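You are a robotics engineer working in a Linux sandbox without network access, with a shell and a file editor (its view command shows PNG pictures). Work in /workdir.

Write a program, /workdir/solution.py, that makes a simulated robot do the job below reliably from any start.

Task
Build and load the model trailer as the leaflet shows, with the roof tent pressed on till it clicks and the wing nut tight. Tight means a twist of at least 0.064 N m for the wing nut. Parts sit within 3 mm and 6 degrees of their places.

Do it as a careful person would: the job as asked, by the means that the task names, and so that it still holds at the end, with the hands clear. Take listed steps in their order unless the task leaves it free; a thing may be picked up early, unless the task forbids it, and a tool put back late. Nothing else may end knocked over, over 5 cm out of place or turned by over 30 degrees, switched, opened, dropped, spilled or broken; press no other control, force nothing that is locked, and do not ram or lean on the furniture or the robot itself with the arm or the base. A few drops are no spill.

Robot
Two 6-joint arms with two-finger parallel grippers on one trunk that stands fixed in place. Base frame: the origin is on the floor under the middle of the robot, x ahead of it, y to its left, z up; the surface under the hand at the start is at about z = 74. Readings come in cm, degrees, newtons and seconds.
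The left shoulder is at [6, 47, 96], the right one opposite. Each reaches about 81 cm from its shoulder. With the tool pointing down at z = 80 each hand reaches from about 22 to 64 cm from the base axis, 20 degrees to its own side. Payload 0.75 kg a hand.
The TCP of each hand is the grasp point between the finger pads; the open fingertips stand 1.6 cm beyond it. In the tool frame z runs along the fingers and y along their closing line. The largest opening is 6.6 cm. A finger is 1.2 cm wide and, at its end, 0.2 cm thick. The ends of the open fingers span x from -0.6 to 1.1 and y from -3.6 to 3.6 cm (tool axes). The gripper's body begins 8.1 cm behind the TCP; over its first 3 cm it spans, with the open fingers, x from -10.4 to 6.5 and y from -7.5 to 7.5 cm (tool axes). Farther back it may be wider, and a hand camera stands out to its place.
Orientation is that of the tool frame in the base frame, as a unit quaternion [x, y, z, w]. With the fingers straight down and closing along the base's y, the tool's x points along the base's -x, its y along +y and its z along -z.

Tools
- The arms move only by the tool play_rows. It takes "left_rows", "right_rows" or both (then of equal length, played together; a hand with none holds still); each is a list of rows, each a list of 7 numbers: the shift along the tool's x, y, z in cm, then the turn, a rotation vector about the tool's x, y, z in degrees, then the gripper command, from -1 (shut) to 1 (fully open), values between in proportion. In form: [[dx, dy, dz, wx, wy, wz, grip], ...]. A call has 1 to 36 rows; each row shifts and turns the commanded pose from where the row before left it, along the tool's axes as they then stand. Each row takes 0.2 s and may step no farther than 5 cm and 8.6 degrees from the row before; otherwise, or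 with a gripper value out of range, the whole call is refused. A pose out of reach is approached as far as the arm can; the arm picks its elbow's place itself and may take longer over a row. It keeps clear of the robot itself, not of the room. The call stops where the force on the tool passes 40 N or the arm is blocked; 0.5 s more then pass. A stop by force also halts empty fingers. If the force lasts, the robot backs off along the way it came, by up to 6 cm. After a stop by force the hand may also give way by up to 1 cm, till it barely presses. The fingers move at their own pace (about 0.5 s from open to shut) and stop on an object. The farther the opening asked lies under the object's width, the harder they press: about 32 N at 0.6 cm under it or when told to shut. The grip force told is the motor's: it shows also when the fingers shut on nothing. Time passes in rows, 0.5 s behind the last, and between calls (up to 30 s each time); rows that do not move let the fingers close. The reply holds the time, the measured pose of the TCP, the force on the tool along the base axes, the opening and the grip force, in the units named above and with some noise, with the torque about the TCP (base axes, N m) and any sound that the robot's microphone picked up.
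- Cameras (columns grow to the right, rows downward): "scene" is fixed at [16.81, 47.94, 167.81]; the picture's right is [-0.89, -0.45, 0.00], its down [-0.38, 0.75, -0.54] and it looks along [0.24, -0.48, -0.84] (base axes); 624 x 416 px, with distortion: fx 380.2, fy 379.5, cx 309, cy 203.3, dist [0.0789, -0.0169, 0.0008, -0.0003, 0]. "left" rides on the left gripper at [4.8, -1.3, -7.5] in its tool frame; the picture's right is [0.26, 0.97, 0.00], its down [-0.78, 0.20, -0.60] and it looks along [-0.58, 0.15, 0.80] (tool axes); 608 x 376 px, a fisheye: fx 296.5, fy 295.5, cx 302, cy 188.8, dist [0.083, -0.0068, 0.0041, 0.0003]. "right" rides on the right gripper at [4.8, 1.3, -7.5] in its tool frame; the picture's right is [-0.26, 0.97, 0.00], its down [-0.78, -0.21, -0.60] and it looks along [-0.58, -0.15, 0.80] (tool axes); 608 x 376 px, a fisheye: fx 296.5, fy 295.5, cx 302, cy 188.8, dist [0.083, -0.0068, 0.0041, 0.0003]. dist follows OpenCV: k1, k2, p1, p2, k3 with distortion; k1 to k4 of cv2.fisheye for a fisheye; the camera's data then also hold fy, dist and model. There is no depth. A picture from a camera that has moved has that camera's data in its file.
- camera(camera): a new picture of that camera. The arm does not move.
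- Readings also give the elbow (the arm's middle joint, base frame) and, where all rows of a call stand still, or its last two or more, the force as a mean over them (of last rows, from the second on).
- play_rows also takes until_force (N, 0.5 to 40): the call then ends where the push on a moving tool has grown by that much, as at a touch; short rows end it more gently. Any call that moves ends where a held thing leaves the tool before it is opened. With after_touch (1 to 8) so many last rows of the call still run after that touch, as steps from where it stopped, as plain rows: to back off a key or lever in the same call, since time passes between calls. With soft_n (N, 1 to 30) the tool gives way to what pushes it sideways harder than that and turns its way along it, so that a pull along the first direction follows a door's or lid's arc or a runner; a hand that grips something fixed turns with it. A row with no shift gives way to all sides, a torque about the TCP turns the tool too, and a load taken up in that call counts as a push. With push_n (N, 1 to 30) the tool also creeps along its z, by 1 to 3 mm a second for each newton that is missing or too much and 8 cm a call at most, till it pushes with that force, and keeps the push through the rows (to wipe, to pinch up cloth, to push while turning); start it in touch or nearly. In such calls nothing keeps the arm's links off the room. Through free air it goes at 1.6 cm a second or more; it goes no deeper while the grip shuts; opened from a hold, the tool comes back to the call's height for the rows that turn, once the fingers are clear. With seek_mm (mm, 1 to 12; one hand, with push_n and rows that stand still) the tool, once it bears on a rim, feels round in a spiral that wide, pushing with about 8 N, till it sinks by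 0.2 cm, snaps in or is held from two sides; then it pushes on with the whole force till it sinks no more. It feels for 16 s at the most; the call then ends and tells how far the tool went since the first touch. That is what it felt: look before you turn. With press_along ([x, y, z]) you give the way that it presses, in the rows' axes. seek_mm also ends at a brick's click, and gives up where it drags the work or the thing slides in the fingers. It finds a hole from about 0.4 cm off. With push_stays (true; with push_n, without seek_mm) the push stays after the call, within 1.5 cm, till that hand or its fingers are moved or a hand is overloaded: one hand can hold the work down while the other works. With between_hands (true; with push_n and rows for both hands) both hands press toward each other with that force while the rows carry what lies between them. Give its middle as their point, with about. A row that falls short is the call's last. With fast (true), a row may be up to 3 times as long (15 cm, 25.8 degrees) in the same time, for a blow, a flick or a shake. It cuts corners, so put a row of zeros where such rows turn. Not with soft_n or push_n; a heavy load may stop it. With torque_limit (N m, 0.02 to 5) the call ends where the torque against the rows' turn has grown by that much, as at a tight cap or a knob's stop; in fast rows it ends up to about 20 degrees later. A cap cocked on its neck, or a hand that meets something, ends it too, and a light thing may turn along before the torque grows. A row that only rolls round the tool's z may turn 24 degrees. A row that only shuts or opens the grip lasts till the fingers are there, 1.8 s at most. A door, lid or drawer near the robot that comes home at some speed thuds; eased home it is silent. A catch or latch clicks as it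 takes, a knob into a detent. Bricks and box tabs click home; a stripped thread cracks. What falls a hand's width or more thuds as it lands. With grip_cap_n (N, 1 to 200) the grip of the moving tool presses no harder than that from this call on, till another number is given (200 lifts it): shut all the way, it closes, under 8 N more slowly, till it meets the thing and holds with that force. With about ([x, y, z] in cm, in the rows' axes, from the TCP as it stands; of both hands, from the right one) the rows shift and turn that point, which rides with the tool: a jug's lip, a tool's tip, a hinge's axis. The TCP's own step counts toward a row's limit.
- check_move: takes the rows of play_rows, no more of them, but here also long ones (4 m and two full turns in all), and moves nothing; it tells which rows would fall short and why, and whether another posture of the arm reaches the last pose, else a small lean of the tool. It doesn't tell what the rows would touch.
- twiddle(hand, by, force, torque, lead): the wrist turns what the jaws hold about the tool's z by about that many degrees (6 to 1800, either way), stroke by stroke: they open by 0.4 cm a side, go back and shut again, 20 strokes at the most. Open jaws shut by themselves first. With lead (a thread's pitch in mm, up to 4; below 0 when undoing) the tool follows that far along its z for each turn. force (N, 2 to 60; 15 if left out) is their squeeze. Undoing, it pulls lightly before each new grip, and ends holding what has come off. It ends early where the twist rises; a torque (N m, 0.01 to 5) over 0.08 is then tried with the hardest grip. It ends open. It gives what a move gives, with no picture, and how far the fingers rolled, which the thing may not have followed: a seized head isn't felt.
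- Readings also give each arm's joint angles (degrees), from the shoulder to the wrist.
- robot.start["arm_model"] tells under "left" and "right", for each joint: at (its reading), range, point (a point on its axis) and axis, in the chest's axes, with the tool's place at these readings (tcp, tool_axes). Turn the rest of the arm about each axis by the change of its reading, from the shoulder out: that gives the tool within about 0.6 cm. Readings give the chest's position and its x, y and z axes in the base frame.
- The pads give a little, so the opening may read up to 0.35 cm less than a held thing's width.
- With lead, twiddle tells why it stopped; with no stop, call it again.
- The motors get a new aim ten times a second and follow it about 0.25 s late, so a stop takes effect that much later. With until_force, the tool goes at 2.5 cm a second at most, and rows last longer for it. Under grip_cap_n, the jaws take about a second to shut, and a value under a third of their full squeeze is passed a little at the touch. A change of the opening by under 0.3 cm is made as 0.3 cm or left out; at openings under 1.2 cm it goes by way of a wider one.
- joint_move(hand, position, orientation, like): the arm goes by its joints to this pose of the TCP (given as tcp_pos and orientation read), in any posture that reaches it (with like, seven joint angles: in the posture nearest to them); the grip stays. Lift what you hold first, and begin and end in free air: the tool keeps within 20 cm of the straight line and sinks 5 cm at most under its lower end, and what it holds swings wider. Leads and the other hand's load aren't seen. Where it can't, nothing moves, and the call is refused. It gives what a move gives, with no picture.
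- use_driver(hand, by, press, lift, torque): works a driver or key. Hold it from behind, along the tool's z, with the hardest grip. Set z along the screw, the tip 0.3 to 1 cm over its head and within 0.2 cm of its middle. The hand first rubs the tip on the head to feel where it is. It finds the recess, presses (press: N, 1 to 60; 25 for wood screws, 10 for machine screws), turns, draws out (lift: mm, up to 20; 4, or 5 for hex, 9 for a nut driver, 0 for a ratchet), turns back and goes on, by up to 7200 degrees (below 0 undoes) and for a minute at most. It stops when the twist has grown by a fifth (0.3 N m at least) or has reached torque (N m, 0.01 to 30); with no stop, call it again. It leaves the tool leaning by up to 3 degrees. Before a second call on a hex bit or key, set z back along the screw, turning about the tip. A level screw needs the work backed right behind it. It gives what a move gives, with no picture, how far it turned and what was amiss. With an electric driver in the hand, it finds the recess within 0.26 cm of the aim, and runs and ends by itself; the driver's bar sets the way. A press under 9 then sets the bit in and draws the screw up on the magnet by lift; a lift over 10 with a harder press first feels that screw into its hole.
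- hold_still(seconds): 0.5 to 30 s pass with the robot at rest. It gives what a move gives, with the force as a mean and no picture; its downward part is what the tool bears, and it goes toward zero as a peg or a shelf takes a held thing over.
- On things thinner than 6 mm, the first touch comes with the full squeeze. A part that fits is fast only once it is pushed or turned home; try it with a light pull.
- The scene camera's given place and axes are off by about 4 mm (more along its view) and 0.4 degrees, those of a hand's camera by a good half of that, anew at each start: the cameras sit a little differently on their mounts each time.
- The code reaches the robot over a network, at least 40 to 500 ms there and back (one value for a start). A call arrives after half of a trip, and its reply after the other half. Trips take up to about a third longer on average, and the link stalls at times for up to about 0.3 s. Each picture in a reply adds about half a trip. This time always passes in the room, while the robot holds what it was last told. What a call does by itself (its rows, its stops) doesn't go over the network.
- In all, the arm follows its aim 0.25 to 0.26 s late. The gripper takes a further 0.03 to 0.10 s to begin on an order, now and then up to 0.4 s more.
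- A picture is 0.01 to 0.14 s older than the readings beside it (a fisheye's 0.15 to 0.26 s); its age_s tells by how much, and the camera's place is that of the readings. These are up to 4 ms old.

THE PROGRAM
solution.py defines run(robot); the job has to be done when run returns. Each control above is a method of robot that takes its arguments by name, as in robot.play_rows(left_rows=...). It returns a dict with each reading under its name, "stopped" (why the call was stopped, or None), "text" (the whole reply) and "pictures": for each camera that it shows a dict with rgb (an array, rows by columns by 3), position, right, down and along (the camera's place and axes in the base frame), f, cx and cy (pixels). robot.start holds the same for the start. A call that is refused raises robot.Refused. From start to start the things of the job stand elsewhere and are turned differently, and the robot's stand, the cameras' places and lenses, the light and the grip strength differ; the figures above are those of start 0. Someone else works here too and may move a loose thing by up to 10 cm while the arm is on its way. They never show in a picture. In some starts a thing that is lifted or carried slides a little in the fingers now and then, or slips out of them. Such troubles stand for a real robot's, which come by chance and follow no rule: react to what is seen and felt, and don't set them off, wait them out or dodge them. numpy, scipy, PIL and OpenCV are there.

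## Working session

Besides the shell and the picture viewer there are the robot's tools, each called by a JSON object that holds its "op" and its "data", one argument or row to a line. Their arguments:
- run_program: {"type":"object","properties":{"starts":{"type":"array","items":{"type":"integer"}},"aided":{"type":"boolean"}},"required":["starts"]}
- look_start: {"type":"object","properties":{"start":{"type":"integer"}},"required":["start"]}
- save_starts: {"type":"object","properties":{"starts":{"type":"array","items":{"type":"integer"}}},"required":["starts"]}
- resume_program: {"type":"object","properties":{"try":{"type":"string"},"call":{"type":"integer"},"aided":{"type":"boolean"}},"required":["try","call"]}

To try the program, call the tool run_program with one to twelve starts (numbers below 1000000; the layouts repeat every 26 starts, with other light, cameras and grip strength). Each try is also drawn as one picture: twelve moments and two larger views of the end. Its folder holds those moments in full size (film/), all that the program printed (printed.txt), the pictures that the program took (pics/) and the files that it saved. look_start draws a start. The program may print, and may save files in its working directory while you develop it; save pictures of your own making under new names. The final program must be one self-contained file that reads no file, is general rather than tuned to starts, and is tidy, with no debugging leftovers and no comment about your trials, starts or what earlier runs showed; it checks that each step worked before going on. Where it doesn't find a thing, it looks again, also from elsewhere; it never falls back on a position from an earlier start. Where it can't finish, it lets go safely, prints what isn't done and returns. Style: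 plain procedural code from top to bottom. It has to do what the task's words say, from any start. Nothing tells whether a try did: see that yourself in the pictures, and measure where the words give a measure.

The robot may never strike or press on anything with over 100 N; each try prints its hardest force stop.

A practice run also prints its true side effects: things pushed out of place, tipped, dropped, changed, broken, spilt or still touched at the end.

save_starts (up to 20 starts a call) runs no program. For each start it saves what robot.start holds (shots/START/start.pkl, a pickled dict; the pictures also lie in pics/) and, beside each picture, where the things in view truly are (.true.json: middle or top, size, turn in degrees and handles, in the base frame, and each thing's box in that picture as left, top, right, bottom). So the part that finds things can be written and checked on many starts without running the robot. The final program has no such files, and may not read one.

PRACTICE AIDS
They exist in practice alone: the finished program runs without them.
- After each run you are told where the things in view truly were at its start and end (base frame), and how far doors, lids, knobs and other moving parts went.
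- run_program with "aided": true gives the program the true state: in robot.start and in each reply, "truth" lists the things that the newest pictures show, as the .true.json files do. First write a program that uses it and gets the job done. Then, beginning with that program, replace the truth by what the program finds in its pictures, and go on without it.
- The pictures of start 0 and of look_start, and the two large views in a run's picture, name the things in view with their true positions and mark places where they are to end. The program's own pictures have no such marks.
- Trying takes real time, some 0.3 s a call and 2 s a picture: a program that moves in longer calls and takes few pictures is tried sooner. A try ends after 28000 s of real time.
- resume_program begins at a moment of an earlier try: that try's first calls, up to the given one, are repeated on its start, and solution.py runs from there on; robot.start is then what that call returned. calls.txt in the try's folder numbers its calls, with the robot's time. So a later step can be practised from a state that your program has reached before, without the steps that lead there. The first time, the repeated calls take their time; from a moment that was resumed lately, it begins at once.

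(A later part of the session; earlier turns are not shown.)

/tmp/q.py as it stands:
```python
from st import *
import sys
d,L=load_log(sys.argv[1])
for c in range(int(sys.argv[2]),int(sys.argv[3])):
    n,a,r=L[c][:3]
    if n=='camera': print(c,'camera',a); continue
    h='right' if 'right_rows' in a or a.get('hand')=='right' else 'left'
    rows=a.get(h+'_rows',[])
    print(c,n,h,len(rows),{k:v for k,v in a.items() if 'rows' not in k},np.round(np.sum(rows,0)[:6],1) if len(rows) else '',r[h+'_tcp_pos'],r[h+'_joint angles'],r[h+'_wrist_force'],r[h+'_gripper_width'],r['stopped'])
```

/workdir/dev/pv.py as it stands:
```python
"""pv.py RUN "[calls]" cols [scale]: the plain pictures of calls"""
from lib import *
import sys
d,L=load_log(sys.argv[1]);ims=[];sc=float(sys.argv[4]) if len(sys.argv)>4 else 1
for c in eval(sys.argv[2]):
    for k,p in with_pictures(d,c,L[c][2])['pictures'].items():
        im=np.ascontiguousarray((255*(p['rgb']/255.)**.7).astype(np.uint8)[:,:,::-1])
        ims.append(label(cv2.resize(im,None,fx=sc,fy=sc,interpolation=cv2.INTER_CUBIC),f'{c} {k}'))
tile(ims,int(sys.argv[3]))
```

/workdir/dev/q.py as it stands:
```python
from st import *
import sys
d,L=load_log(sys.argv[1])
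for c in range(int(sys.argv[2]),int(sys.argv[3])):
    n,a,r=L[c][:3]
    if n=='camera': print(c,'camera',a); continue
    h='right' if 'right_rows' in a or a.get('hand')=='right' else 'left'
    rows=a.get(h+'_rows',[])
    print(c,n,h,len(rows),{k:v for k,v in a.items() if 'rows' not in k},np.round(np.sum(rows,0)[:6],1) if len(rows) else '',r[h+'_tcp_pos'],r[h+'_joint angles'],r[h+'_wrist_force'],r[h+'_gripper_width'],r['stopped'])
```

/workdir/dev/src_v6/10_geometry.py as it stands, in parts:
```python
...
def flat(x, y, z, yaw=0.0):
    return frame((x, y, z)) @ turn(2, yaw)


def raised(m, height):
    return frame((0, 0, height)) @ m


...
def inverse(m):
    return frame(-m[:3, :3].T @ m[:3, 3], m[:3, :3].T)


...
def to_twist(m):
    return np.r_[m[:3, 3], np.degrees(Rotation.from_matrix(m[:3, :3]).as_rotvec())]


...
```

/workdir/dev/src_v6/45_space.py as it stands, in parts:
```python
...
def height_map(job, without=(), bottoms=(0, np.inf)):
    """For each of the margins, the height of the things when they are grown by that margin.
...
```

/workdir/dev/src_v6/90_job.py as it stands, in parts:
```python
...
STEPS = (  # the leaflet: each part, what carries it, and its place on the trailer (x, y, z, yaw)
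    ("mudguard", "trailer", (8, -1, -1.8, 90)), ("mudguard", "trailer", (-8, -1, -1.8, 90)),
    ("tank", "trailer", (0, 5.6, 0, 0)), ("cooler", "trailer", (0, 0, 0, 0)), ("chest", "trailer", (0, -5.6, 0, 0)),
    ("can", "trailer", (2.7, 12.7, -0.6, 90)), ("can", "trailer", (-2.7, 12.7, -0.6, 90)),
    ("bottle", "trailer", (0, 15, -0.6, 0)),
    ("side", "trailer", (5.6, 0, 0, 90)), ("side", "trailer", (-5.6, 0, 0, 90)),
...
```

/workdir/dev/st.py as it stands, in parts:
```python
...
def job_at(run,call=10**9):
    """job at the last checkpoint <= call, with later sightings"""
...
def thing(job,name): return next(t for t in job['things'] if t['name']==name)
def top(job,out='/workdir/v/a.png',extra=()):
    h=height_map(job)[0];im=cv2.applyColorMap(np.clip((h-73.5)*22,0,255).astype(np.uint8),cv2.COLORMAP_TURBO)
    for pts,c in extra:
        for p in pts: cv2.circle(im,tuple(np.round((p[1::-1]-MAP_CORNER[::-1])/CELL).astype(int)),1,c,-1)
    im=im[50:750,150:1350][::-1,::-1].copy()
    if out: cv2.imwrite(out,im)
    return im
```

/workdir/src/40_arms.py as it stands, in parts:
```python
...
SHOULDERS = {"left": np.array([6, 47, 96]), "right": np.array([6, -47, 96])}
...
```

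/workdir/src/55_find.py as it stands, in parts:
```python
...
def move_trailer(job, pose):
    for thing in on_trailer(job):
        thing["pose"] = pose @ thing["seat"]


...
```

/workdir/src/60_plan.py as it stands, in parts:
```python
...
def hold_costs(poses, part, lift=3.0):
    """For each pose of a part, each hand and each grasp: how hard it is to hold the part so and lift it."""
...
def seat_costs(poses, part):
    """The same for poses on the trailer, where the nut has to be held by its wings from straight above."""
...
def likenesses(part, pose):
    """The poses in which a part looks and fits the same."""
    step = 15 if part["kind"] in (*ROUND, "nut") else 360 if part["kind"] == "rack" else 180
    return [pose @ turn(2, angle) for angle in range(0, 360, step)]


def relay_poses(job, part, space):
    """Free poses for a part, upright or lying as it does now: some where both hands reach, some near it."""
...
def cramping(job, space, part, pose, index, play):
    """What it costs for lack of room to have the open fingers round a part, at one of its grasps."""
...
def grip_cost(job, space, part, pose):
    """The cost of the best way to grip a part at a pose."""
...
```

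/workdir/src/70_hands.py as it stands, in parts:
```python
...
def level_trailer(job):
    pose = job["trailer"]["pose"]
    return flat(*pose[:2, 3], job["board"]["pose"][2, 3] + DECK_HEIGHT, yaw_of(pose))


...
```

```bash
cd /workdir/dev; python3 q.py 030_start163 836 850 | cut -c1-200; python3 pv.py 030_start163 "[836,841,846,854,858,860]" 3 1.3; cd ../runs; for d in 024_* 026_* 030_*; do awk '/CHECKPOINT 17 /,0' $d/trace.txt | grep -E "in\?|stroke" | head -2 | cut -c1-100 | tr '\n' ' ' | sed "s/^/$d /"; echo; done
```

```text
836 camera {'camera': 'right'}
837 play_rows right 3 {} [ 0.1 -0.1 -0.2 -0.5 -0.6  0. ] [46.47, -24.32, 94.02] [29.4, 25.1, 0.0, 77.8, -0.4, 79.9, -138.8] [-7.3, -3.8, -0.6] 2.87 None
838 play_rows right 3 {} [ 0.1 -0.1 -0.1  0.2  0.2 -0.4] [46.56, -24.26, 94.14] [29.4, 25.2, 0.0, 77.4, -0.3, 80.1, -139.5] [-8.0, -4.4, -1.4] 2.87 None
839 play_rows right 4 {} [-0.1  0.1  0.7 -0.2 -0.2  0.4] [46.75, -24.22, 93.89] [29.4, 25.3, 0.0, 77.7, -0.4, 79.2, -139.0] [2.0, 1.1, 2.8] 2.87 None
840 play_rows right 3 {} [ 0.  -0.   0.4  0.  -0.  -0.2] [46.79, -24.18, 93.74] [29.4, 25.3, 0.0, 77.9, -0.4, 78.8, -139.0] [0.9, -0.2, 11.0] 2.87 None
841 camera {'camera': 'right'}
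842 play_rows right 36 {} [  0.    0.    0.   -0.   -0.  281.2] [46.83, -24.32, 93.77] [29.3, 25.3, 0.0, 78.0, -0.5, 78.6, 141.8] [1.5, 0.4, 7.6] 2.87 None
843 play_rows right 1 {} [0.  0.  0.  0.  0.  7.8] [46.82, -24.3, 93.77] [29.3, 25.3, 0.0, 78.0, -0.5, 78.6, 149.5] [-2.4, -1.4, 6.7] 2.87 None
844 play_rows right 2 {} [0. 0. 0. 0. 0. 0.] [46.8, -24.35, 93.79] [29.2, 25.3, 0.0, 77.9, -0.4, 78.8, 149.6] [-2.7, -1.1, -1.6] 5.18 None
845 play_rows right 23 {} [   0.    0.    0.    0.    0. -180.] [46.78, -24.45, 93.2] [29.2, 25.7, 0.0, 78.4, -0.5, 78.4, -30.0] [-1.4, -0.7, 0.1] 5.18 None
846 camera {'camera': 'right'}
847 play_rows right 3 {} [ 0.1  0.1 -1.9  1.8 -1.1  0. ] [46.61, -24.48, 93.93] [29.7, 24.8, 0.0, 78.5, -1.5, 78.9, -29.8] [4.5, 2.6, -2.3] 5.18 None
848 play_rows right 3 {} [-0.1  0.1 -0.1 -0.2 -0.2  0. ] [46.52, -24.46, 93.99] [29.7, 24.7, 0.0, 78.4, -1.5, 79.2, -29.6] [1.9, 0.8, -3.8] 5.18 None
849 play_rows right 2 {} [0. 0. 0. 0. 0. 0.] [46.54, -24.35, 94.19] [29.7, 24.5, 0.0, 78.4, -1.2, 79.0, -29.6] [4.9, 2.2, -1.3] 0.0 None

024_start117 [1020]   in? 0.20 0.77 [ 0.12 -0.16  0.77 -0.08 -0.4   0.46] [1025]   stroke 0.71 [-0.    0.03  0.42] -29.50 0.05 1945.20 
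024_start118 [1072]   in? 0.04 0.49 [-0.03 -0.01  0.49 -0.75  0.48 -0.46] [1076]   stroke 0.83 [-0.02  0.03  0.4 ] -29.80 0.00 2083.40 

024_start120 [1592]   in? 0.06 0.48 [ 0.01  0.05  0.48 -0.84 -0.21  0.04] [1596]   stroke 0.71 [-0.02  0.04  0.39] -29.70 0.00 2437.70 
024_start121 [852]   in? 0.05 0.56 [ 0.03  0.04  0.56  1.12 -0.04  0.2 ] [857]   stroke 0.71 [-0.04 -0.01  0.49] -30.00 -0.01 1646.50 
024_start122 [1152]   in? 0.08 0.49 [0.07 0.05 0.49 1.65 1.22 0.45] [1157]   stroke 0.78 [-0.01  0.03  0.41] -30.00 0.01 2175.60 
024_start123 [1071]   in? 0.08 0.47 [-0.07 -0.02  0.47 -1.21 -1.4   0.01] [1075]   stroke 0.76 [-0.02  0.03  0.36] -29.50 0.02 1746.40 

024_start125 [930]   in? 0.11 0.58 [-0.04  0.1   0.58  0.66  0.26  0.39] [935]   stroke 0.76 [-0.04  0.01  0.45] -29.50 -0.01 1559.40 
024_start126 [973]   in? 0.03 0.47 [ 0.02 -0.02  0.47 -1.56  0.34 -0.25] [977]   stroke 0.80 [-0.02  0.05  0.35] -29.80 -0.01 1600.60 
024_start127 [1003]   in? 0.03 0.51 [ 0.03  0.01  0.51 -0.31 -0.92  0.27] [1008]   stroke 0.77 [-0.01  0.03  0.37] -29.80 0.01 1703.30 
026_start140 [914]   in? 0.04 0.50 [ 0.03 -0.01  0.5  -0.38  0.52  0.16] [919]   stroke 0.75 [0.02 0.04 0.41] -29.50 -0.01 1645.70 
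026_start141 [984]   in? 0.05 0.43 [ 0.    0.05  0.43  0.89  1.51 -0.29] [988]   stroke 0.75 [-0.07  0.    0.51] -29.80 0.01 1791.90 
026_start142 [884]   in? 0.06 0.56 [-0.02  0.05  0.56  1.13 -0.45  0.19] [889]   stroke 0.78 [-0.05  0.02  0.42] -29.80 0.03 1564.30 
026_start143 [929]   in? 0.07 0.53 [ 0.06 -0.04  0.53 -2.04 -0.54 -0.51] [934]   stroke 0.55 [-0.03 -0.01  0.48] -29.10 0.01 1543.60 
026_start144 [876]   in? 0.17 0.73 [ 0.14 -0.09  0.73  0.04 -0.87 -0.25] [880]   stroke 0.76 [-0.05  0.03  0.44] -29.60 0.03 1519.80 
026_start145 [1087]   in? 2.68 0.18 [-2.12  1.64  0.18  2.42  2.57 -0.21] [1105]   in? 2.68 0.16 [-2.13  1.63  0.16  1.62  2.32  0.03] 

026_start147 [935]   in? 0.09 0.61 [-0.02  0.09  0.61  0.83 -0.13 -0.36] [940]   stroke 0.84 [-0.02  0.01  0.44] -29.90 -0.02 1776.50 
026_start148 [1264]   in? 0.16 0.71 [-0.02  0.16  0.71 -1.01  0.3   0.63] [1269]   stroke 0.70 [-0.02  0.04  0.46] -29.70 0.01 2134.60 
026_start149 [1062]   in? 0.04 0.49 [ 0.01 -0.03  0.49 -0.95 -0.09  0.33] [1066]   stroke 0.78 [-0.03  0.06  0.38] -29.90 0.04 1840.40 
026_start150 [1164]   in? 0.03 0.56 [ 0.02  0.02  0.56  0.84 -0.05 -0.26] [1169]   stroke 0.68 [0.36 0.61 0.47] -29.90 0.01 2238.50 
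026_start151 [963]   in? 0.06 0.56 [ 0.04 -0.05  0.56 -1.77 -0.58  0.04] [968]   stroke 0.71 [-0.05  0.02  0.43] -29.30 0.01 2002.30 
030_start158 [1042]   in? 0.02 0.50 [-0.01 -0.01  0.5  -1.96 -0.46 -0.14] [1047]   stroke 0.76 [-0.04  0.06  0.34] -29.80 -0.01 1693.00 
030_start159 [812]   in? 0.13 0.77 [ 0.07 -0.11  0.77  1.33 -0.04  0.02] [816]   stroke 0.76 [-0.06  0.01  0.45] -30.00 0.01 1406.30 
030_start160 [1187]   in? 0.04 0.54 [-0.02  0.03  0.54  1.35 -0.94  0.82] [1192]   stroke 0.78 [-0.02  0.03  0.41] -29.70 0.02 1815.30 


030_start163 [841]   in? 0.22 0.69 [-0.11  0.19  0.69 -0.12  0.36  0.42] [846]   stroke 0 [0.1  0.15 0.56] -30.00 -0.04 1463.90 
030_start164 [874]   in? 0.12 0.58 [-0.02  0.12  0.58 -0.16  0.38  0.96] [879]   stroke 0.84 [-0.01  0.02  0.45] -29.30 0.00 1510.50 
030_start165 [967]   in? 0.07 0.62 [ 0.   -0.07  0.62 -0.9  -0.04 -0.19] [972]   stroke 0.73 [-0.05  0.    0.46] -29.90 0.03 1745.30 
030_start166 [996]   in? 0.05 0.57 [ 0.04 -0.04  0.57 -2.47 -0.77  0.18] [1001]   stroke 0.71 [-0.01  0.04  0.39] -29.70 -0.05 2147.80 
030_start167 [961]   in? 0.03 0.50 [-0.01 -0.03  0.5  -1.24  0.54  0.42] [965]   stroke 0.77 [-0.02  0.02  0.42] -30.30 0.04 1669.90 
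030_start168 [1196]   in? 0.02 0.46 [-0.01  0.01  0.46 -0.36  0.41 -0.15] [1201]   stroke 0.72 [-0.    0.05  0.4 ] -30.00 -0.02 1841.90 
030_start169 [936]   in? 0.04 0.52 [ 0.04 -0.01  0.52 -0.29  0.43 -0.18] [941]   stroke 0.84 [-0.07  0.05  0.39] -29.60 0.02 1657.40 
```

View /workdir/v/a.png

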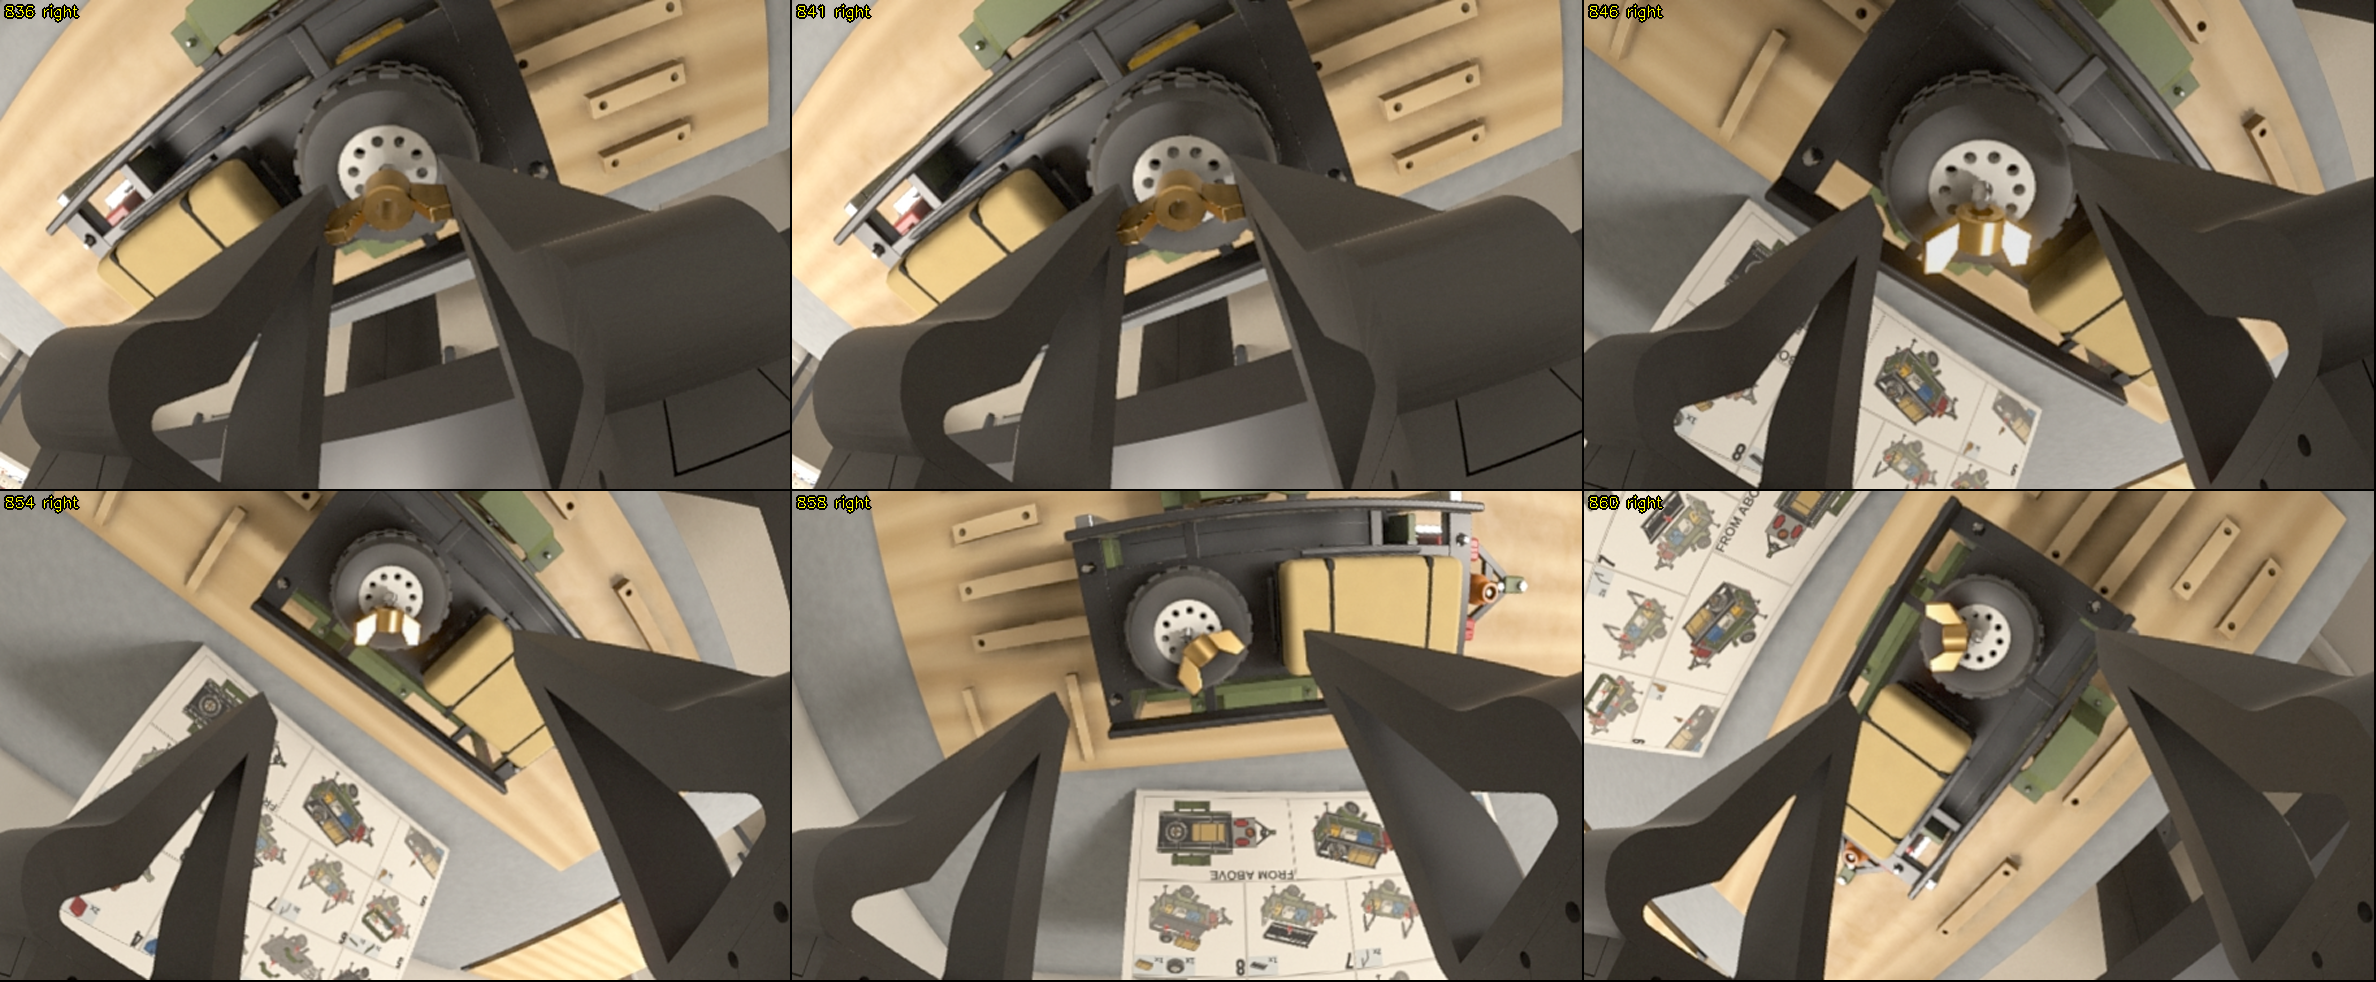

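```bash
cd /workdir/runs; awk '/CHECKPOINT 17 /,0' 030_start161/trace.txt | cut -c1-250 | head -40; grep -E "stand|DRAW|drawn" 030_start161/trace.txt | cut -c1-200; echo; awk '/CHECKPOINT 5 /,0' 030_start162/trace.txt | grep -vE "trailer|carrier|ready|load " | cut -c1-160 | head -120
```

```text
[1083] CHECKPOINT 17 time 2024.40 real 2536.25
[1083] DRAG nut 1 [-1.    1.73  0.  ] left
[1086]    sight nut 1 0.86 46.76 [ 0.12  0.03 -0.03 -1.15 -0.96 -0.22]
[1094]    sight nut 1 0.88 46.57 [ 0.37  0.43 -0.09  1.68  0.04  0.05]
[1094] MOVE nut 1 none False
[1094] NO PLAN nut 1
[36] stand (-5.2, -1, -10) 14.73 29.95
[36] DRAW 5.30 10.00 [ 4.96  1.85  0.    0.    0.   10.  ] [-8.9   3.3  -1.28] 20.00
[47]   drawn [ 0.19 -0.32  0.02 -0.32 -0.35 -0.75] 1.38 [-4.4, -10.5, 1.0]
[53] DRAW 0.37 0.20 [ 0.28 -0.24  0.01  0.03 -0.03  0.2 ] [-8.83  3.3  -1.23] 15.00
[123] stand (-5.8, -2, 0) 10.26 16.19
[123] DRAW 1.25 10.25 [  0.8    0.95   0.     0.     0.   -10.25] [-8.83  3.3  -1.23] 15.00
[135]   drawn [-0.09 -0.23 -0.05  0.26  0.22 -0.59] 1.38 [-6.5, -6.9, 0.3]
[141] DRAW 0.35 0.78 [-0.09 -0.34 -0.03  0.14  0.42 -0.78] [-8.68  3.3  -1.13] 5.00
[632] stand (-6.4, -2, 10) 8.12 13.27
[632] DRAW 0.57 10.74 [  0.46  -0.34   0.     0.     0.   -10.74] [-5.6   6.68  2.93] 20.00
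[643]   drawn [-0.01 -0.38  0.01 -0.14  0.65 -0.49] 0.51 [-6.1, -5.9, -0.3]
[649] DRAW 0.69 3.67 [-0.34 -0.6  -0.01 -0.6  -0.05 -3.67] [-5.6  -7.1   2.86] 0.00
[888] stand (-5.8, -2.8, -26) 3.20 13.20
[888] DRAW 1.08 33.08 [-1.07 -0.1   0.    0.    0.   33.08] [-5.6   6.68  2.93] 20.00
[900]   drawn [-0.15  0.37  0.17 -0.23 -0.69  0.42] 0.57 [-7.4, -5.9, 0.1]
[906] DRAW 1.16 6.08 [ 0.45  1.07  0.01 -0.49 -0.32  6.08] [-5.6  -6.2   2.82] 5.00
[918]   drawn [ 0.22 -0.12  0.11  0.31 -0.19  0.05] 0.51 [11.4, 6.0, -0.2]
[924] DRAW 0.31 2.64 [ 0.06  0.3   0.1  -0.1  -0.29  2.64] [-5.6  -3.6   2.86] 0.00

[401] CHECKPOINT 5 time 693.70 real 1139.59
[401]   plan 2.18 [0] 0
[401] MOVE can 1 left True 3.36 lean 35.28 35.00 [-0.   -1.22  3.55] [57.52  2.88 80.07] 693.70
[404]    sight can 1 0.89 48.95 [0.04 0.17 0.   1.16 0.16 0.45]
[407]    sight can 1 0.85 48.52 [ 0.04  0.03 -0.   -0.22 -0.18  0.01]
[409]    in [-0.03  0.06  0.03  0.12  0.02 -0.14]
[410]    shut 3.29 3.36 33.20
[417]   over 0.95 [-0.04 -0.1   0.3  -1.61 -0.5  -0.15]
[432]   lowered 0.32 [ 0.03  0.05  1.17  0.34 -0.29  0.1 ] [-7.2, 7.3, 0.8]
[433]   in? 0.09 1.19 [ 0.04  0.07  1.17  0.58 -0.5   0.09]
[433]   MISSED can 1 False
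[436]   POST 15 7.24 0.0 [-0.16  0.61 -0.78] 18.25
[441]    across False 0.71 31.34 [-0.04  0.02  0.05 -0.21  0.16  0.34]
[441]   over 0.95 [-0.23 -0.23  0.53 -1.26  0.66  0.03]
[447]   lowered 0.32 [ 0.02 -0.08  0.35 -0.19 -0.22 -0.06] [-4.8, 4.3, 1.1]
[448]   lowered -0.15 [ 0.05  0.06  0.06  0.18 -0.16 -0.06] [0.4, -0.6, 2.4]
[450]    across False 0.76 26.94 [-0.08  0.    0.03 -0.29  1.1   0.81]
[450]   in? 0.09 0.11 [0.03 0.06 0.08 0.32 0.74 0.69]
[456]    sight can 1 0.86 56.87 [-0.    0.03  0.05  0.51 -0.02 -0.58]
[456]    sight can 1 0.86 56.86 [ 0.07  0.07  0.05  0.82  0.06 -0.13]
[456]   seated? 0.86 0.10 [ 0.07  0.07  0.05  0.82  0.06 -0.13]
[456] CHECKPOINT 6 time 780.90 real 1282.55
[456]   plan 3.28 [0] 0
[456] MOVE can 2 left True 3.36 lean 35.26 55.00 [0.   1.05 3.72] [52.07  3.08 80.07] 780.90
[458]    sight can 2 0.79 60.92 [-0.   -0.12  0.01 -3.99 -3.06  0.23]
[461]    sight can 2 0.61 47.69 [ 0.    0.02 -0.06  0.28 -0.31  0.22]
[463]    in [ 0.02 -0.07 -0.07  0.17 -0.26  0.37]
[464]    shut 3.29 3.36 32.40
[470]   over 0.95 [ 0.06 -0.14  0.91  0.94 -0.63  0.45]
[473]   lowered 0.32 [ 0.01 -0.01  0.63 -0.26 -0.1   0.16] [-5.4, 8.0, 5.0]
[474]   lowered -0.15 [-0.12 -0.15  0.63 -0.63  0.06  0.21] [-3.1, 4.4, 6.2]
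[475]   in? 0.22 0.67 [-0.11 -0.19  0.63 -2.25  0.38 -0.09]
[475]   MISSED can 2 False
[478]   POST 27 5.31 0.0 [ 0.    0.63 -0.78] 13.69
[481]    across False 0.58 29.40 [ 0.    0.06  0.03  0.83  0.61 -1.82]
[481]   over 0.95 [-0.02  0.13  0.98  1.38  0.5  -0.94]
[487]   lowered 0.32 [-0.02 -0.13  0.6  -0.18 -0.13 -0.17] [-2.9, 1.7, 4.5]
[488]   lowered -0.15 [-0.09 -0.25  0.59 -0.66  0.38  0.  ] [-2.3, 5.0, 5.7]
[490]    across True 0.51 28.86 [ -0.01   0.3   -0.02 -10.46  -0.93  -0.7 ]
[490]   in? 0.42 0.57 [ 0.04 -0.37  0.44 -6.88 -1.3  -1.65]
[490]   MISSED can 2 False
[493]    across False 0.51 28.33 [-0.03  0.25  0.11 -0.28  0.48 -1.13]
[493]   over 0.95 [ 0.01 -0.33  0.86 -3.67  0.57 -1.3 ]
[496]   lowered 0.32 [-0.14 -0.1   0.5   0.02  0.02  0.29] [-6.0, 8.1, 1.0]
[497]   lowered -0.15 [-0.26 -0.3   0.43 -0.89  0.03 -0.28] [-0.6, -2.7, 6.8]
[499]    across False 0.38 16.92 [-0.03  0.23  0.09 -1.95  0.36 -0.86]
[499]   in? 0.61 0.35 [-0.19 -0.58  0.34 -0.06  0.16  0.23]
[499]   MISSED can 2 False
[504]    across True 0.53 29.94 [ 0.03 -0.01  0.02 -5.03 -0.81  0.46]
[504]   over 0.95 [ 0.13 -0.07  0.85 -5.06 -1.54  0.81]
[510]   lowered 0.32 [ 0.06 -0.11  0.59 -0.11 -0.17  0.05] [-3.5, 4.9, 4.3]
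[511]   lowered -0.15 [ 0.1  -0.19  0.31 -0.12 -0.29 -0.04] [-4.3, 5.2, 6.1]
[513]    across True 0.42 19.51 [ 0.03 -0.09  0.01 -9.21 -0.94  0.57]
[513]   in? 0.29 0.33 [ 0.06 -0.28  0.31 -1.69 -0.03  0.03]
[513]   MISSED can 2 False
[517]   POST 18 7.71 0.07428385786307219 [-0.39  0.67 -0.63] 13.27
[522]    across True 0.49 24.32 [ 0.01  0.9   0.36  8.31 -1.01  1.01]
[522]   over 0.95 [ 0.03  0.68  1.29  4.55 -0.34  0.56]
[528]   lowered 0.32 [-0.12  0.    0.62 -0.14  0.35  0.01] [-1.4, 1.9, 2.8]
[529]   lowered -0.15 [-0.23 -0.09  0.57 -0.44  0.4  -0.26] [-3.2, 3.4, 3.9]
[531]    across False 0.60 33.37 [-0.04  0.37  0.09  0.61 -0.25  0.54]
[531]   in? 0.23 0.73 [-0.21 -0.04  0.59  9.77  0.14 -0.58]
[531]   MISSED can 2 False
[536]    across False 0.56 32.01 [ 0.04  0.05 -0.01  1.73 -0.25  0.52]
[536]   over 0.95 [-0.05 -0.11  1.    1.71  0.63  1.64]
[542]   lowered 0.32 [-0.06 -0.06  0.54 -0.12  0.26 -0.08] [-4.5, 5.2, 5.0]
[543]   lowered -0.15 [-0.11 -0.17  0.55 -0.81  0.05 -0.26] [-4.5, 6.4, 6.1]
[545]    across False 0.56 32.16 [ 0.05  0.05 -0.    0.68 -0.48  1.08]
[545]   in? 0.22 0.63 [ 0.02 -0.19  0.61 -0.88 -0.07  0.93]
[545]   MISSED can 2 False
[550]    across False 0.61 34.88 [ 0.02  0.03  0.05 -0.18  0.38 -0.59]
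[550]   over 0.95 [ 0.02 -0.02  0.97 -1.06  0.93 -0.93]
[553]   lowered 0.32 [-0.08 -0.08  0.64 -0.05  0.04  0.07] [-5.2, 8.1, 4.4]
[554]   lowered -0.15 [-0.2  -0.23  0.62 -0.69  0.19 -0.15] [-1.2, 1.6, 6.5]
[556]    across False 0.58 30.29 [ 0.03  0.09  0.12  0.2  -0.02 -0.2 ]
[556]   in? 0.36 0.59 [-0.3  -0.18  0.56  1.18 -0.58  0.24]
[556]   MISSED can 2 False
[561]    across False 0.57 32.52 [ 0.02  0.05  0.01 -0.92 -0.29  0.27]
[561]   over 0.95 [-0.02 -0.08  0.97  1.13 -0.17  0.53]
[564]   lowered 0.32 [-0.07 -0.01  0.59 -0.37 -0.1  -0.31] [-3.6, 4.2, 3.3]
[565]   lowered -0.15 [-0.2  -0.03  0.6  -0.54  0.52 -0.04] [-4.1, 5.1, 6.2]
[567]    across False 0.51 26.32 [ 0.04  0.07  0.1  -0.7  -0.4   0.63]
[567]   in? 0.24 0.54 [-0.19  0.11  0.52  0.12  0.33  0.95]
[567]   MISSED can 2 False
[572]    across False 0.64 37.64 [-0.02  0.04  0.04 -2.23  0.4  -0.9 ]
[572]   over 0.95 [-0.16  0.04  1.15 -1.58  1.02 -0.96]
[574]   lowered 0.32 [ 0.01 -0.03  0.67 -0.12 -0.37 -0.13] [-4.5, 7.5, 4.3]
[575]   lowered -0.15 [-0.16 -0.18  0.64 -0.45  0.29  0.06] [-4.5, 6.4, 7.7]
[577]    across False 0.40 23.80 [-0.03 -0.07 -0.02 -0.3   0.1  -0.66]
[577]   in? 0.27 0.71 [-0.19 -0.12  0.56 10.55 -0.41 -0.81]
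[577]   MISSED can 2 False
[582]    across True 0.49 28.79 [ 0.01 -0.09  0.14 -3.72  0.59  1.7 ]
[582]   over 0.95 [-0.   -0.23  1.13 -2.42  1.33  2.94]
[594]   lowered 0.32 [-0.08 -0.04  0.63 -0.23 -0.21  0.04] [-4.9, 6.9, 4.2]
[595]   lowered -0.15 [-0.22 -0.17  0.58 -0.7   0.5  -0.03] [-0.8, 2.1, 6.7]
[597]    across True 0.52 26.92 [ 0.11 -0.08 -0.17 -7.15 -2.19 -1.03]
[597]   in? 0.16 0.54 [-0.09 -0.1   0.39 -6.39 -2.4  -1.49]
[597]   MISSED can 2 False
[601]   POST 28 7.85 0.11263912663574738 [ 0.25  0.93 -0.26] 18.63
[606]    across False 0.58 17.79 [-0.04 -0.08  0.02 -2.19  0.95 -2.23]
[606]   over 0.95 [-0.2  -0.04  0.86 -2.21  2.47 -3.35]
[621]   lowered 0.32 [-0.02 -0.05  0.66 -0.08  0.04 -0.15] [-5.0, 6.3, 2.0]
[622]   lowered -0.15 [-0.04 -0.11  0.48 -0.39  0.08 -0.22] [-5.2, 7.6, 3.3]
[624]    across True 0.66 16.83 [-0.02 -0.18 -0.15 -3.4   0.27  0.29]
[624]   in? 0.12 0.28 [-0.03 -0.11  0.24 -1.57 -0.58 -0.42]
[630]    sight can 2 0.71 47.26 [ 0.02 -0.2   0.03  0.84  0.37 -0.2 ]
[630]    sight can 2 0.69 45.39 [-0.07 -0.29  0.24  0.38 -0.13 -0.01]
[630]   seated? 0.71 0.35 [-0.07 -0.32  0.25 -0.75 -0.18 -0.64]
[632]    sight can 2 0.64 48.49 [ 0.05 -0.11  0.34  1.95 -0.73  1.03]
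[632]    sight can 2 0.53 39.97 [-0.06 -0.24  0.42  0.92 -1.98  0.67]
[632]   seated? 0.64 0.60 [-0.04 -0.22  0.56  0.36 -1.26  0.62]
[632]   plan 1.09 [0] 0
[632] MOVE can 2 left True 3.36 lean 24.91 25.00 [0.   1.02 3.74] [52.05  3.1  80.07] 1006.30
[634]    sight can 2 0.60 37.30 [-0.1  -0.05  0.14 -0.72  2.11  0.65]
[637]    sight can 2 0.63 40.21 [-0.01  0.04  0.02  0.12  0.02 -0.2 ]
[639]    in [-0.03 -0.01 -0.02 -0.13 -0.41  0.2 ]
[640]    shut 3.29 3.36 33.30
[646]   over 0.95 [-0.1   0.03  0.75  0.4   1.41 -0.05]
[660]   lowered 0.32 [ 0.03 -0.18  0.62 -0.37  0.05  0.05] [-9.7, 10.2, 0.5]
[661]   lowered -0.15 [-0.02 -0.25  0.52 -0.68  0.08 -0.05] [-4.6, 7.0, 4.2]
```

```bash
cd /workdir; sed -n 120,276p src/60_plan.py
```

```text
                free = [frame(spot) @ pose for pose, outline in zip(turned, outlines)
                        if headroom(space[level], spot + outline) > -0.7 and ground_height(job, spot + outline).min() == spot[2]]
                poses, taken = poses + free, taken + [spot] * bool(free)
                if len(taken) == count:
                    break
    return poses


def cramping(job, space, part, pose, index, play):
    """What it costs for lack of room to have the open fingers round a part, at one of its grasps."""
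    top = carry(pose, part["skin"])[:, 2].max()
    width, pose = part["grasps"]["widths"][index], pose @ part["grasps"]["poses"][index]
    fingers = finger_points(job, min(WIDE_OPEN, width + play))
    if not all(clearance(job, space, raised(backed(pose, distance), 0.3), fingers[::4]) for distance in (3, 6)):
        return np.inf
    between = carry(pose, finger_points(job, 0, width / 2)[::3])
    if np.any((between[:, 2] > top + 1.5) & (heights_over(space[0], between) < 0)):
        return np.inf
    level = clearance(job, space, pose, fingers)
    if level == 0 and clearance(job, space, raised(pose, 0.25), finger_points(job, width + play / 2)) == 0:
        return np.inf
    return CRAMPED[level]


def move_of(part, hand, index, goal, then):
    """A hand takes the part to a goal; then is "seat", "rest" or the move of the other hand that takes it over."""
    return {"hand": hand, "grasp": part["grasps"]["poses"][index], "width": part["grasps"]["widths"][index],
            "goal": goal, "then": then}


def air_costs(move):
    """How hard it is for a hand to come to its grasp from its own side, with the part at each pose in the air."""
    tools, side = IN_THE_AIR @ move["grasp"], 1 if move["hand"] == "left" else -1
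    usable, costs = (side * tools[:, 1, 2] < -0.45) & (tools[:, 2, 2] < 0.1), np.full(len(tools), np.inf, np.float32)
    costs[usable] = strain(move["hand"], np.stack([tools[usable], backed(tools[usable], HANDOVER_RUN)])).mean(0)
    return costs


def handover(job, move, takers):
    """Completes a move by the best of the takers: moves of the other hand with their costs. Gives its cost too."""
    def sweep(move, runs):
        points = np.vstack([finger_points(job, move["width"] + 1)[::3], job["gripper"]["body"][::2]])
        return np.vstack([carry(backed(move["grasp"], run), points) for run in runs])

    giving, giver = air_costs(move), KDTree(sweep(move, (0, 3, 6)))
    options = [((giving + costs).min(), (giving + costs).argmin(), taker) for costs, taker in takers]
    for cost, at, taker in sorted((option for option in options if option[0] < np.inf), key=lambda option: option[0]):
        if all(giver.query(sweep(taker, [run]), distance_upper_bound=1.7)[0].min() == np.inf for run in (0, 3, 6)):
            return cost, {**move, "goal": IN_THE_AIR[at], "then": taker}
    return np.inf, None


def takers_of(job, space, part, goals):
    """For each hand, its best moves after a handover: to the seat, or else back to the other hand."""
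    grasps, costs, takers = part["grasps"], 1.5 * seat_costs(goals, part), {hand: [] for hand in HANDS}
    for k, hand in enumerate(HANDS):
        for index in np.argsort(costs[:, k].min(0))[:150]:
            move = move_of(part, hand, index, goals[costs[:, k, index].argmin()], "seat")
            cost = costs[:, k, index].min() + cramping(job, space, part, move["goal"], index, PLAY_TO_LEAVE)
            takers[hand] += [(cost + air_costs(move), move)] if cost < np.inf else []
    usual = np.flatnonzero((grasps["costs"] < MAKESHIFT) & (grasps["poses"][:, 2, 2] < -0.7))
    for hand in [hand for hand in HANDS if not takers[hand]]:
        for index in usual[::1 + len(usual) // 100]:
            cost, move = handover(job, move_of(part, hand, index, None, None), takers[other_hand(hand)])
            takers[hand] += [(cost + RELAY_COST + air_costs(move), move)] if move else []
    return takers


def plan_move(job, part, goals):
    """The first move of the cheapest way of a part to one of some poses, or None if there is no way.
    Node 0 is where the part is; then come the goals, a handover in the air, and the spots to rest it on."""
    grasps, space = part["grasps"], height_map(job, [part["name"]])
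    poses = [part["pose"], *goals, np.eye(4), *relay_poses(job, part, space)]
    costs, air, first = hold_costs(poses, part), 1 + len(goals), 2 + len(goals)
    for hand, grasp in part["failed"]:
        unlike = np.linalg.norm((grasps["poses"] - grasp) * (1, 1, 1, 0.3), axis=(1, 2))
        costs[0, HANDS.index(hand)] += np.exp(-(unlike / 0.6) ** 2)
    costs[1:air], costs[air] = 1.5 * seat_costs(goals, part), HANDOVER_COST
    checked, takers, handovers = np.zeros(costs.shape[::2], bool), {}, {}
    while True:
        values = [np.r_[np.inf, np.zeros(air), np.full(len(poses) - first, np.inf)]]
        for _ in range(2):
            onward = (costs + values[-1][:, None, None]).min(0)
            values.append(np.r_[values[0][:first], (costs[first:] + onward).min((1, 2)) + RELAY_COST])
        node, legs, unchecked = 0, [], set()
        for value in values[::-1]:
            onward = costs + value[:, None, None]
            totals = costs[node] + onward.min(0)
            ranked = [(node, onward[:, hand, grasp].argmin(), hand, grasp, totals[hand, grasp])
                      for hand, grasp in zip(*np.unravel_index(np.argsort(totals, axis=None)[:40], totals.shape))
                      if totals[hand, grasp] < np.inf]
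            if not ranked:
                return None
            legs.append(ranked[0])
            if not checked[ranked[0][:2], ranked[0][3]].all():
                unchecked |= {(end, grasp) for *ends, _, grasp, _ in ranked for end in ends if not checked[end, grasp]}
            node = ranked[0][1]
            if node < first:
                break
        if not unchecked:
            _, node, hand, grasp, cost = legs[0]
            trace("  plan", cost, [int(leg[1] >= air) + int(leg[1] > air) for leg in legs], len(handovers))
            if node == air:
                return handovers[hand, grasp]
            return move_of(part, HANDS[hand], grasp, poses[node], "seat" if node < air else "rest")
        for node, grasp in {(node, grasp) for node, grasp in unchecked if node != air}:
            play = PLAY_TO_LEAVE if 0 < node < air else PLAY_TO_TAKE
            costs[node, :, grasp] += cramping(job, space, part, poses[node], grasp, play)
            checked[node, grasp] = True
        for _, grasp in unchecked if all(node == air for node, _ in unchecked) else ():
            takers = takers or takers_of(job, space, part, goals)
            for k, hand in enumerate(HANDS):
                cost, handovers[k, grasp] = handover(job, move_of(part, hand, grasp, None, None), takers[other_hand(hand)])
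                costs[air, k, grasp] += cost
            checked[air, grasp] = True


def free_shifts(job, part):
    """The level shifts, shortest first, that take a part near the ground to a free spot without pushing anything."""
    points = carry(raised(part["pose"], 0.5), part["skin"])
    beside = height_map(job, [part["name"]], (0, points[:, 2].max()))[0]
    touching = (heights_over(beside, points) < 0).sum()
    for distance, bearing in product(range(1, 13), range(0, 360, 20)):
        way = np.arange(distance, 0, -0.5)[:, None] * turn(2, bearing)[:3, 0]
        if headroom(beside, points + way[0]) > 0 and all((heights_over(beside, points + shift) < 0).sum() <= touching for shift in way):
            yield way[0]


def way_out(job, part):
    """The shortest shift that takes a part on the ground from under an overhang, or None."""
    points, ground = carry(part["pose"], part["skin"]), job["board"]["pose"][2, 3]
    above = height_map(job, [part["name"]], (ground + 2.5, np.inf))[1]
    outline = points * (1, 1, 0) + (0, 0, ground + 1.8)
    if points[:, 2].min() > ground + 2 or headroom(above, outline) > 0:
        return None
    return next((shift for shift in free_shifts(job, part) if headroom(above, outline + shift) > 0), None)


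def grip_cost(job, space, part, pose):
    """The cost of the best way to grip a part at a pose."""
    costs, best = hold_costs([pose], part)[0].min(0), np.inf
    for index in np.argsort(costs)[:60]:
        if costs[index] < best:
            best = min(best, costs[index] + cramping(job, space, part, pose, index, PLAY_TO_TAKE))
    return best


def better_spots(job, part):
    """The shifts over the board or table after which a part is easier to grip, best first."""
    space, points = height_map(job, [part["name"]]), carry(part["pose"], part["skin"])
    now, ground, options = grip_cost(job, space, part, part["pose"]), ground_height(job, points).min(), []
    for shift in free_shifts(job, part):
        distance, there = np.linalg.norm(shift), points + 1.2 * shift
        on_table = carry(inverse(job["board"]["pose"]), there)[:, 0].min() > TABLE_EDGE
        if round(distance) % 2 == 0 and on_table and ground_height(job, there).min() >= ground:
            options.append((grip_cost(job, space, part, frame(shift) @ part["pose"]) + 0.15 * distance, shift))
    return [shift for cost, shift in sorted(options, key=lambda option: option[0]) if cost < now - 1]
```

```bash
cd /workdir/dev; cat > t13.py <<'EOF'
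from st import *
import lib
lib.trace=lambda *a:print(*a)
job=job_at('030_start161',1094)
nut=thing(job,'nut 1');print(to_twist(nut['pose']),to_twist(inverse(job['board']['pose'])@nut['pose']),to_twist(job['trailer']['pose']))
place=flat(*STEPS[17][2])
move_trailer(job,level_trailer(job))
goals=likenesses(nut,job['trailer']['pose']@raised(place,0.45))
print('goal',goals[0][:3,3], np.linalg.norm(goals[0][:3,3]+(0,0,2.36+19.97)-SHOULDERS['right']))
print('seat',seat_costs(goals,nut).min((0,2)))
space=height_map(job,['nut 1'])
c=hold_costs([nut['pose']],nut)[0];print('hold',c.min(1),np.isfinite(c).sum(1), grip_cost(job,space,nut,nut['pose']))
sc=seat_costs(goals,nut)
for k in np.flatnonzero(np.isfinite(sc).any((0,1))):
    g=sc[:,1,k].argmin();print(k,sc[g,1,k],cramping(job,space,nut,goals[g],k,0.4))
rp=relay_poses(job,nut,space);print(len(rp),{tuple(np.round(p[:3,3],0)) for p in rp})
top(job)
EOF
python3 t13.py
```

```text
[  37.25   25.76   73.98   -1.95    0.36 -120.38] [ -18.6    27.38   -0.9    -1.95    0.37 -120.86] [ 55.14  -9.25  81.12   0.     0.   -22.94]
goal [ 53.1  -14.06  91.57] 60.20216309919045
seat [inf inf]
hold [ 0. inf] [52  0] 0.30131881701138363
144 {(np.float64(37.0), np.float64(-4.0), np.float64(74.0)), (np.float64(43.0), np.float64(26.0), np.float64(75.0)), (np.float64(43.0), np.float64(21.0), np.float64(75.0)), (np.float64(44.0), np.float64(0.0), np.float64(75.0)), (np.float64(37.0), np.float64(5.0), np.float64(74.0)), (np.float64(37.0), np.float64(0.0), np.float64(74.0))}
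```

```bash
cd /workdir/dev; grep -E "^\[(470|475|489|490|498|499|530|531)\]" ../runs/030_start162/trace.txt | cut -c1-150; python3 ov.py 030_start162 "[470,475,490,531]" 3 "(130,60,480,330)" 2
```

```text
[470]    load can 2 0.69 44.38 [ 0.03 -0.    0.09 -0.62  1.15 -0.05]
[470]    trailer 0.60 348.79 [-0.04  0.02 -0.   -0.2   0.28  0.22]
[470]     carrier 0.59 258.00 [ 0.01  0.01  0.01 -0.07 -0.03 -0.  ]
[470]   over 0.95 [ 0.06 -0.14  0.91  0.94 -0.63  0.45]
[475]    load can 2 0.76 42.71 [-0.    0.   -0.05  0.41 -1.85 -0.13]
[475]    trailer 0.63 352.44 [-0.01 -0.04  0.04  0.03 -0.22  0.01]
[475]     carrier 0.59 260.62 [ 0.01  0.01  0.01 -0.06 -0.01  0.01]
[475]   in? 0.22 0.67 [-0.11 -0.19  0.63 -2.25  0.38 -0.09]
[475]   MISSED can 2 False
[489]    load can 2 0.77 53.14 [-0.11  0.12  0.58  0.13  4.08  1.01]
[489]    trailer 0.60 330.90 [ 0.01  0.01 -0.04  0.   -0.09  0.14]
[489]     carrier 0.59 262.51 [ 0.02  0.02  0.01 -0.11 -0.06  0.16]
[490]    trailer 0.70 609.73 [ 0.04  0.05 -0.03  0.4   0.31  0.29]
[490]     carrier 0.66 281.71 [ 0.   -0.   -0.02  0.15  0.05  0.06]
[490]    across True 0.51 28.86 [ -0.01   0.3   -0.02 -10.46  -0.93  -0.7 ]
[490]   in? 0.42 0.57 [ 0.04 -0.37  0.44 -6.88 -1.3  -1.65]
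[490]   MISSED can 2 False
[498]    load can 2 0.76 54.28 [-0.11  0.01  0.28 -0.31  0.36 -0.16]
[498]    trailer 0.61 349.00 [-0.05 -0.06 -0.06  0.29 -0.35 -0.17]
[498]     carrier 0.60 269.89 [-0.    0.01  0.02 -0.09 -0.12  0.  ]
[499]    trailer 0.71 630.19 [ 0.09  0.06 -0.03  0.18  0.54  0.51]
[499]     carrier 0.67 291.93 [ 0.   -0.01  0.    0.07  0.1   0.06]
[499]    across False 0.38 16.92 [-0.03  0.23  0.09 -1.95  0.36 -0.86]
[499]   in? 0.61 0.35 [-0.19 -0.58  0.34 -0.06  0.16  0.23]
[499]   MISSED can 2 False
[530]    load can 2 0.83 51.27 [-0.3   0.02  0.63  0.58  9.74  0.43]
[530]    trailer 0.60 345.96 [-0.03 -0.03  0.02 -0.1   0.3   0.09]
[530]     carrier 0.56 248.16 [ 0.01  0.01  0.02 -0.1  -0.16 -0.04]
[531]    trailer 0.70 452.55 [ 0.14  0.06 -0.11  0.75 -0.01 -0.08]
[531]     carrier 0.70 251.17 [ 0.01 -0.02  0.02 -0.08 -0.17  0.23]
[531]    across False 0.60 33.37 [-0.04  0.37  0.09  0.61 -0.25  0.54]
[531]   in? 0.23 0.73 [-0.21 -0.04  0.59  9.77  0.14 -0.58]
[531]   MISSED can 2 False
```

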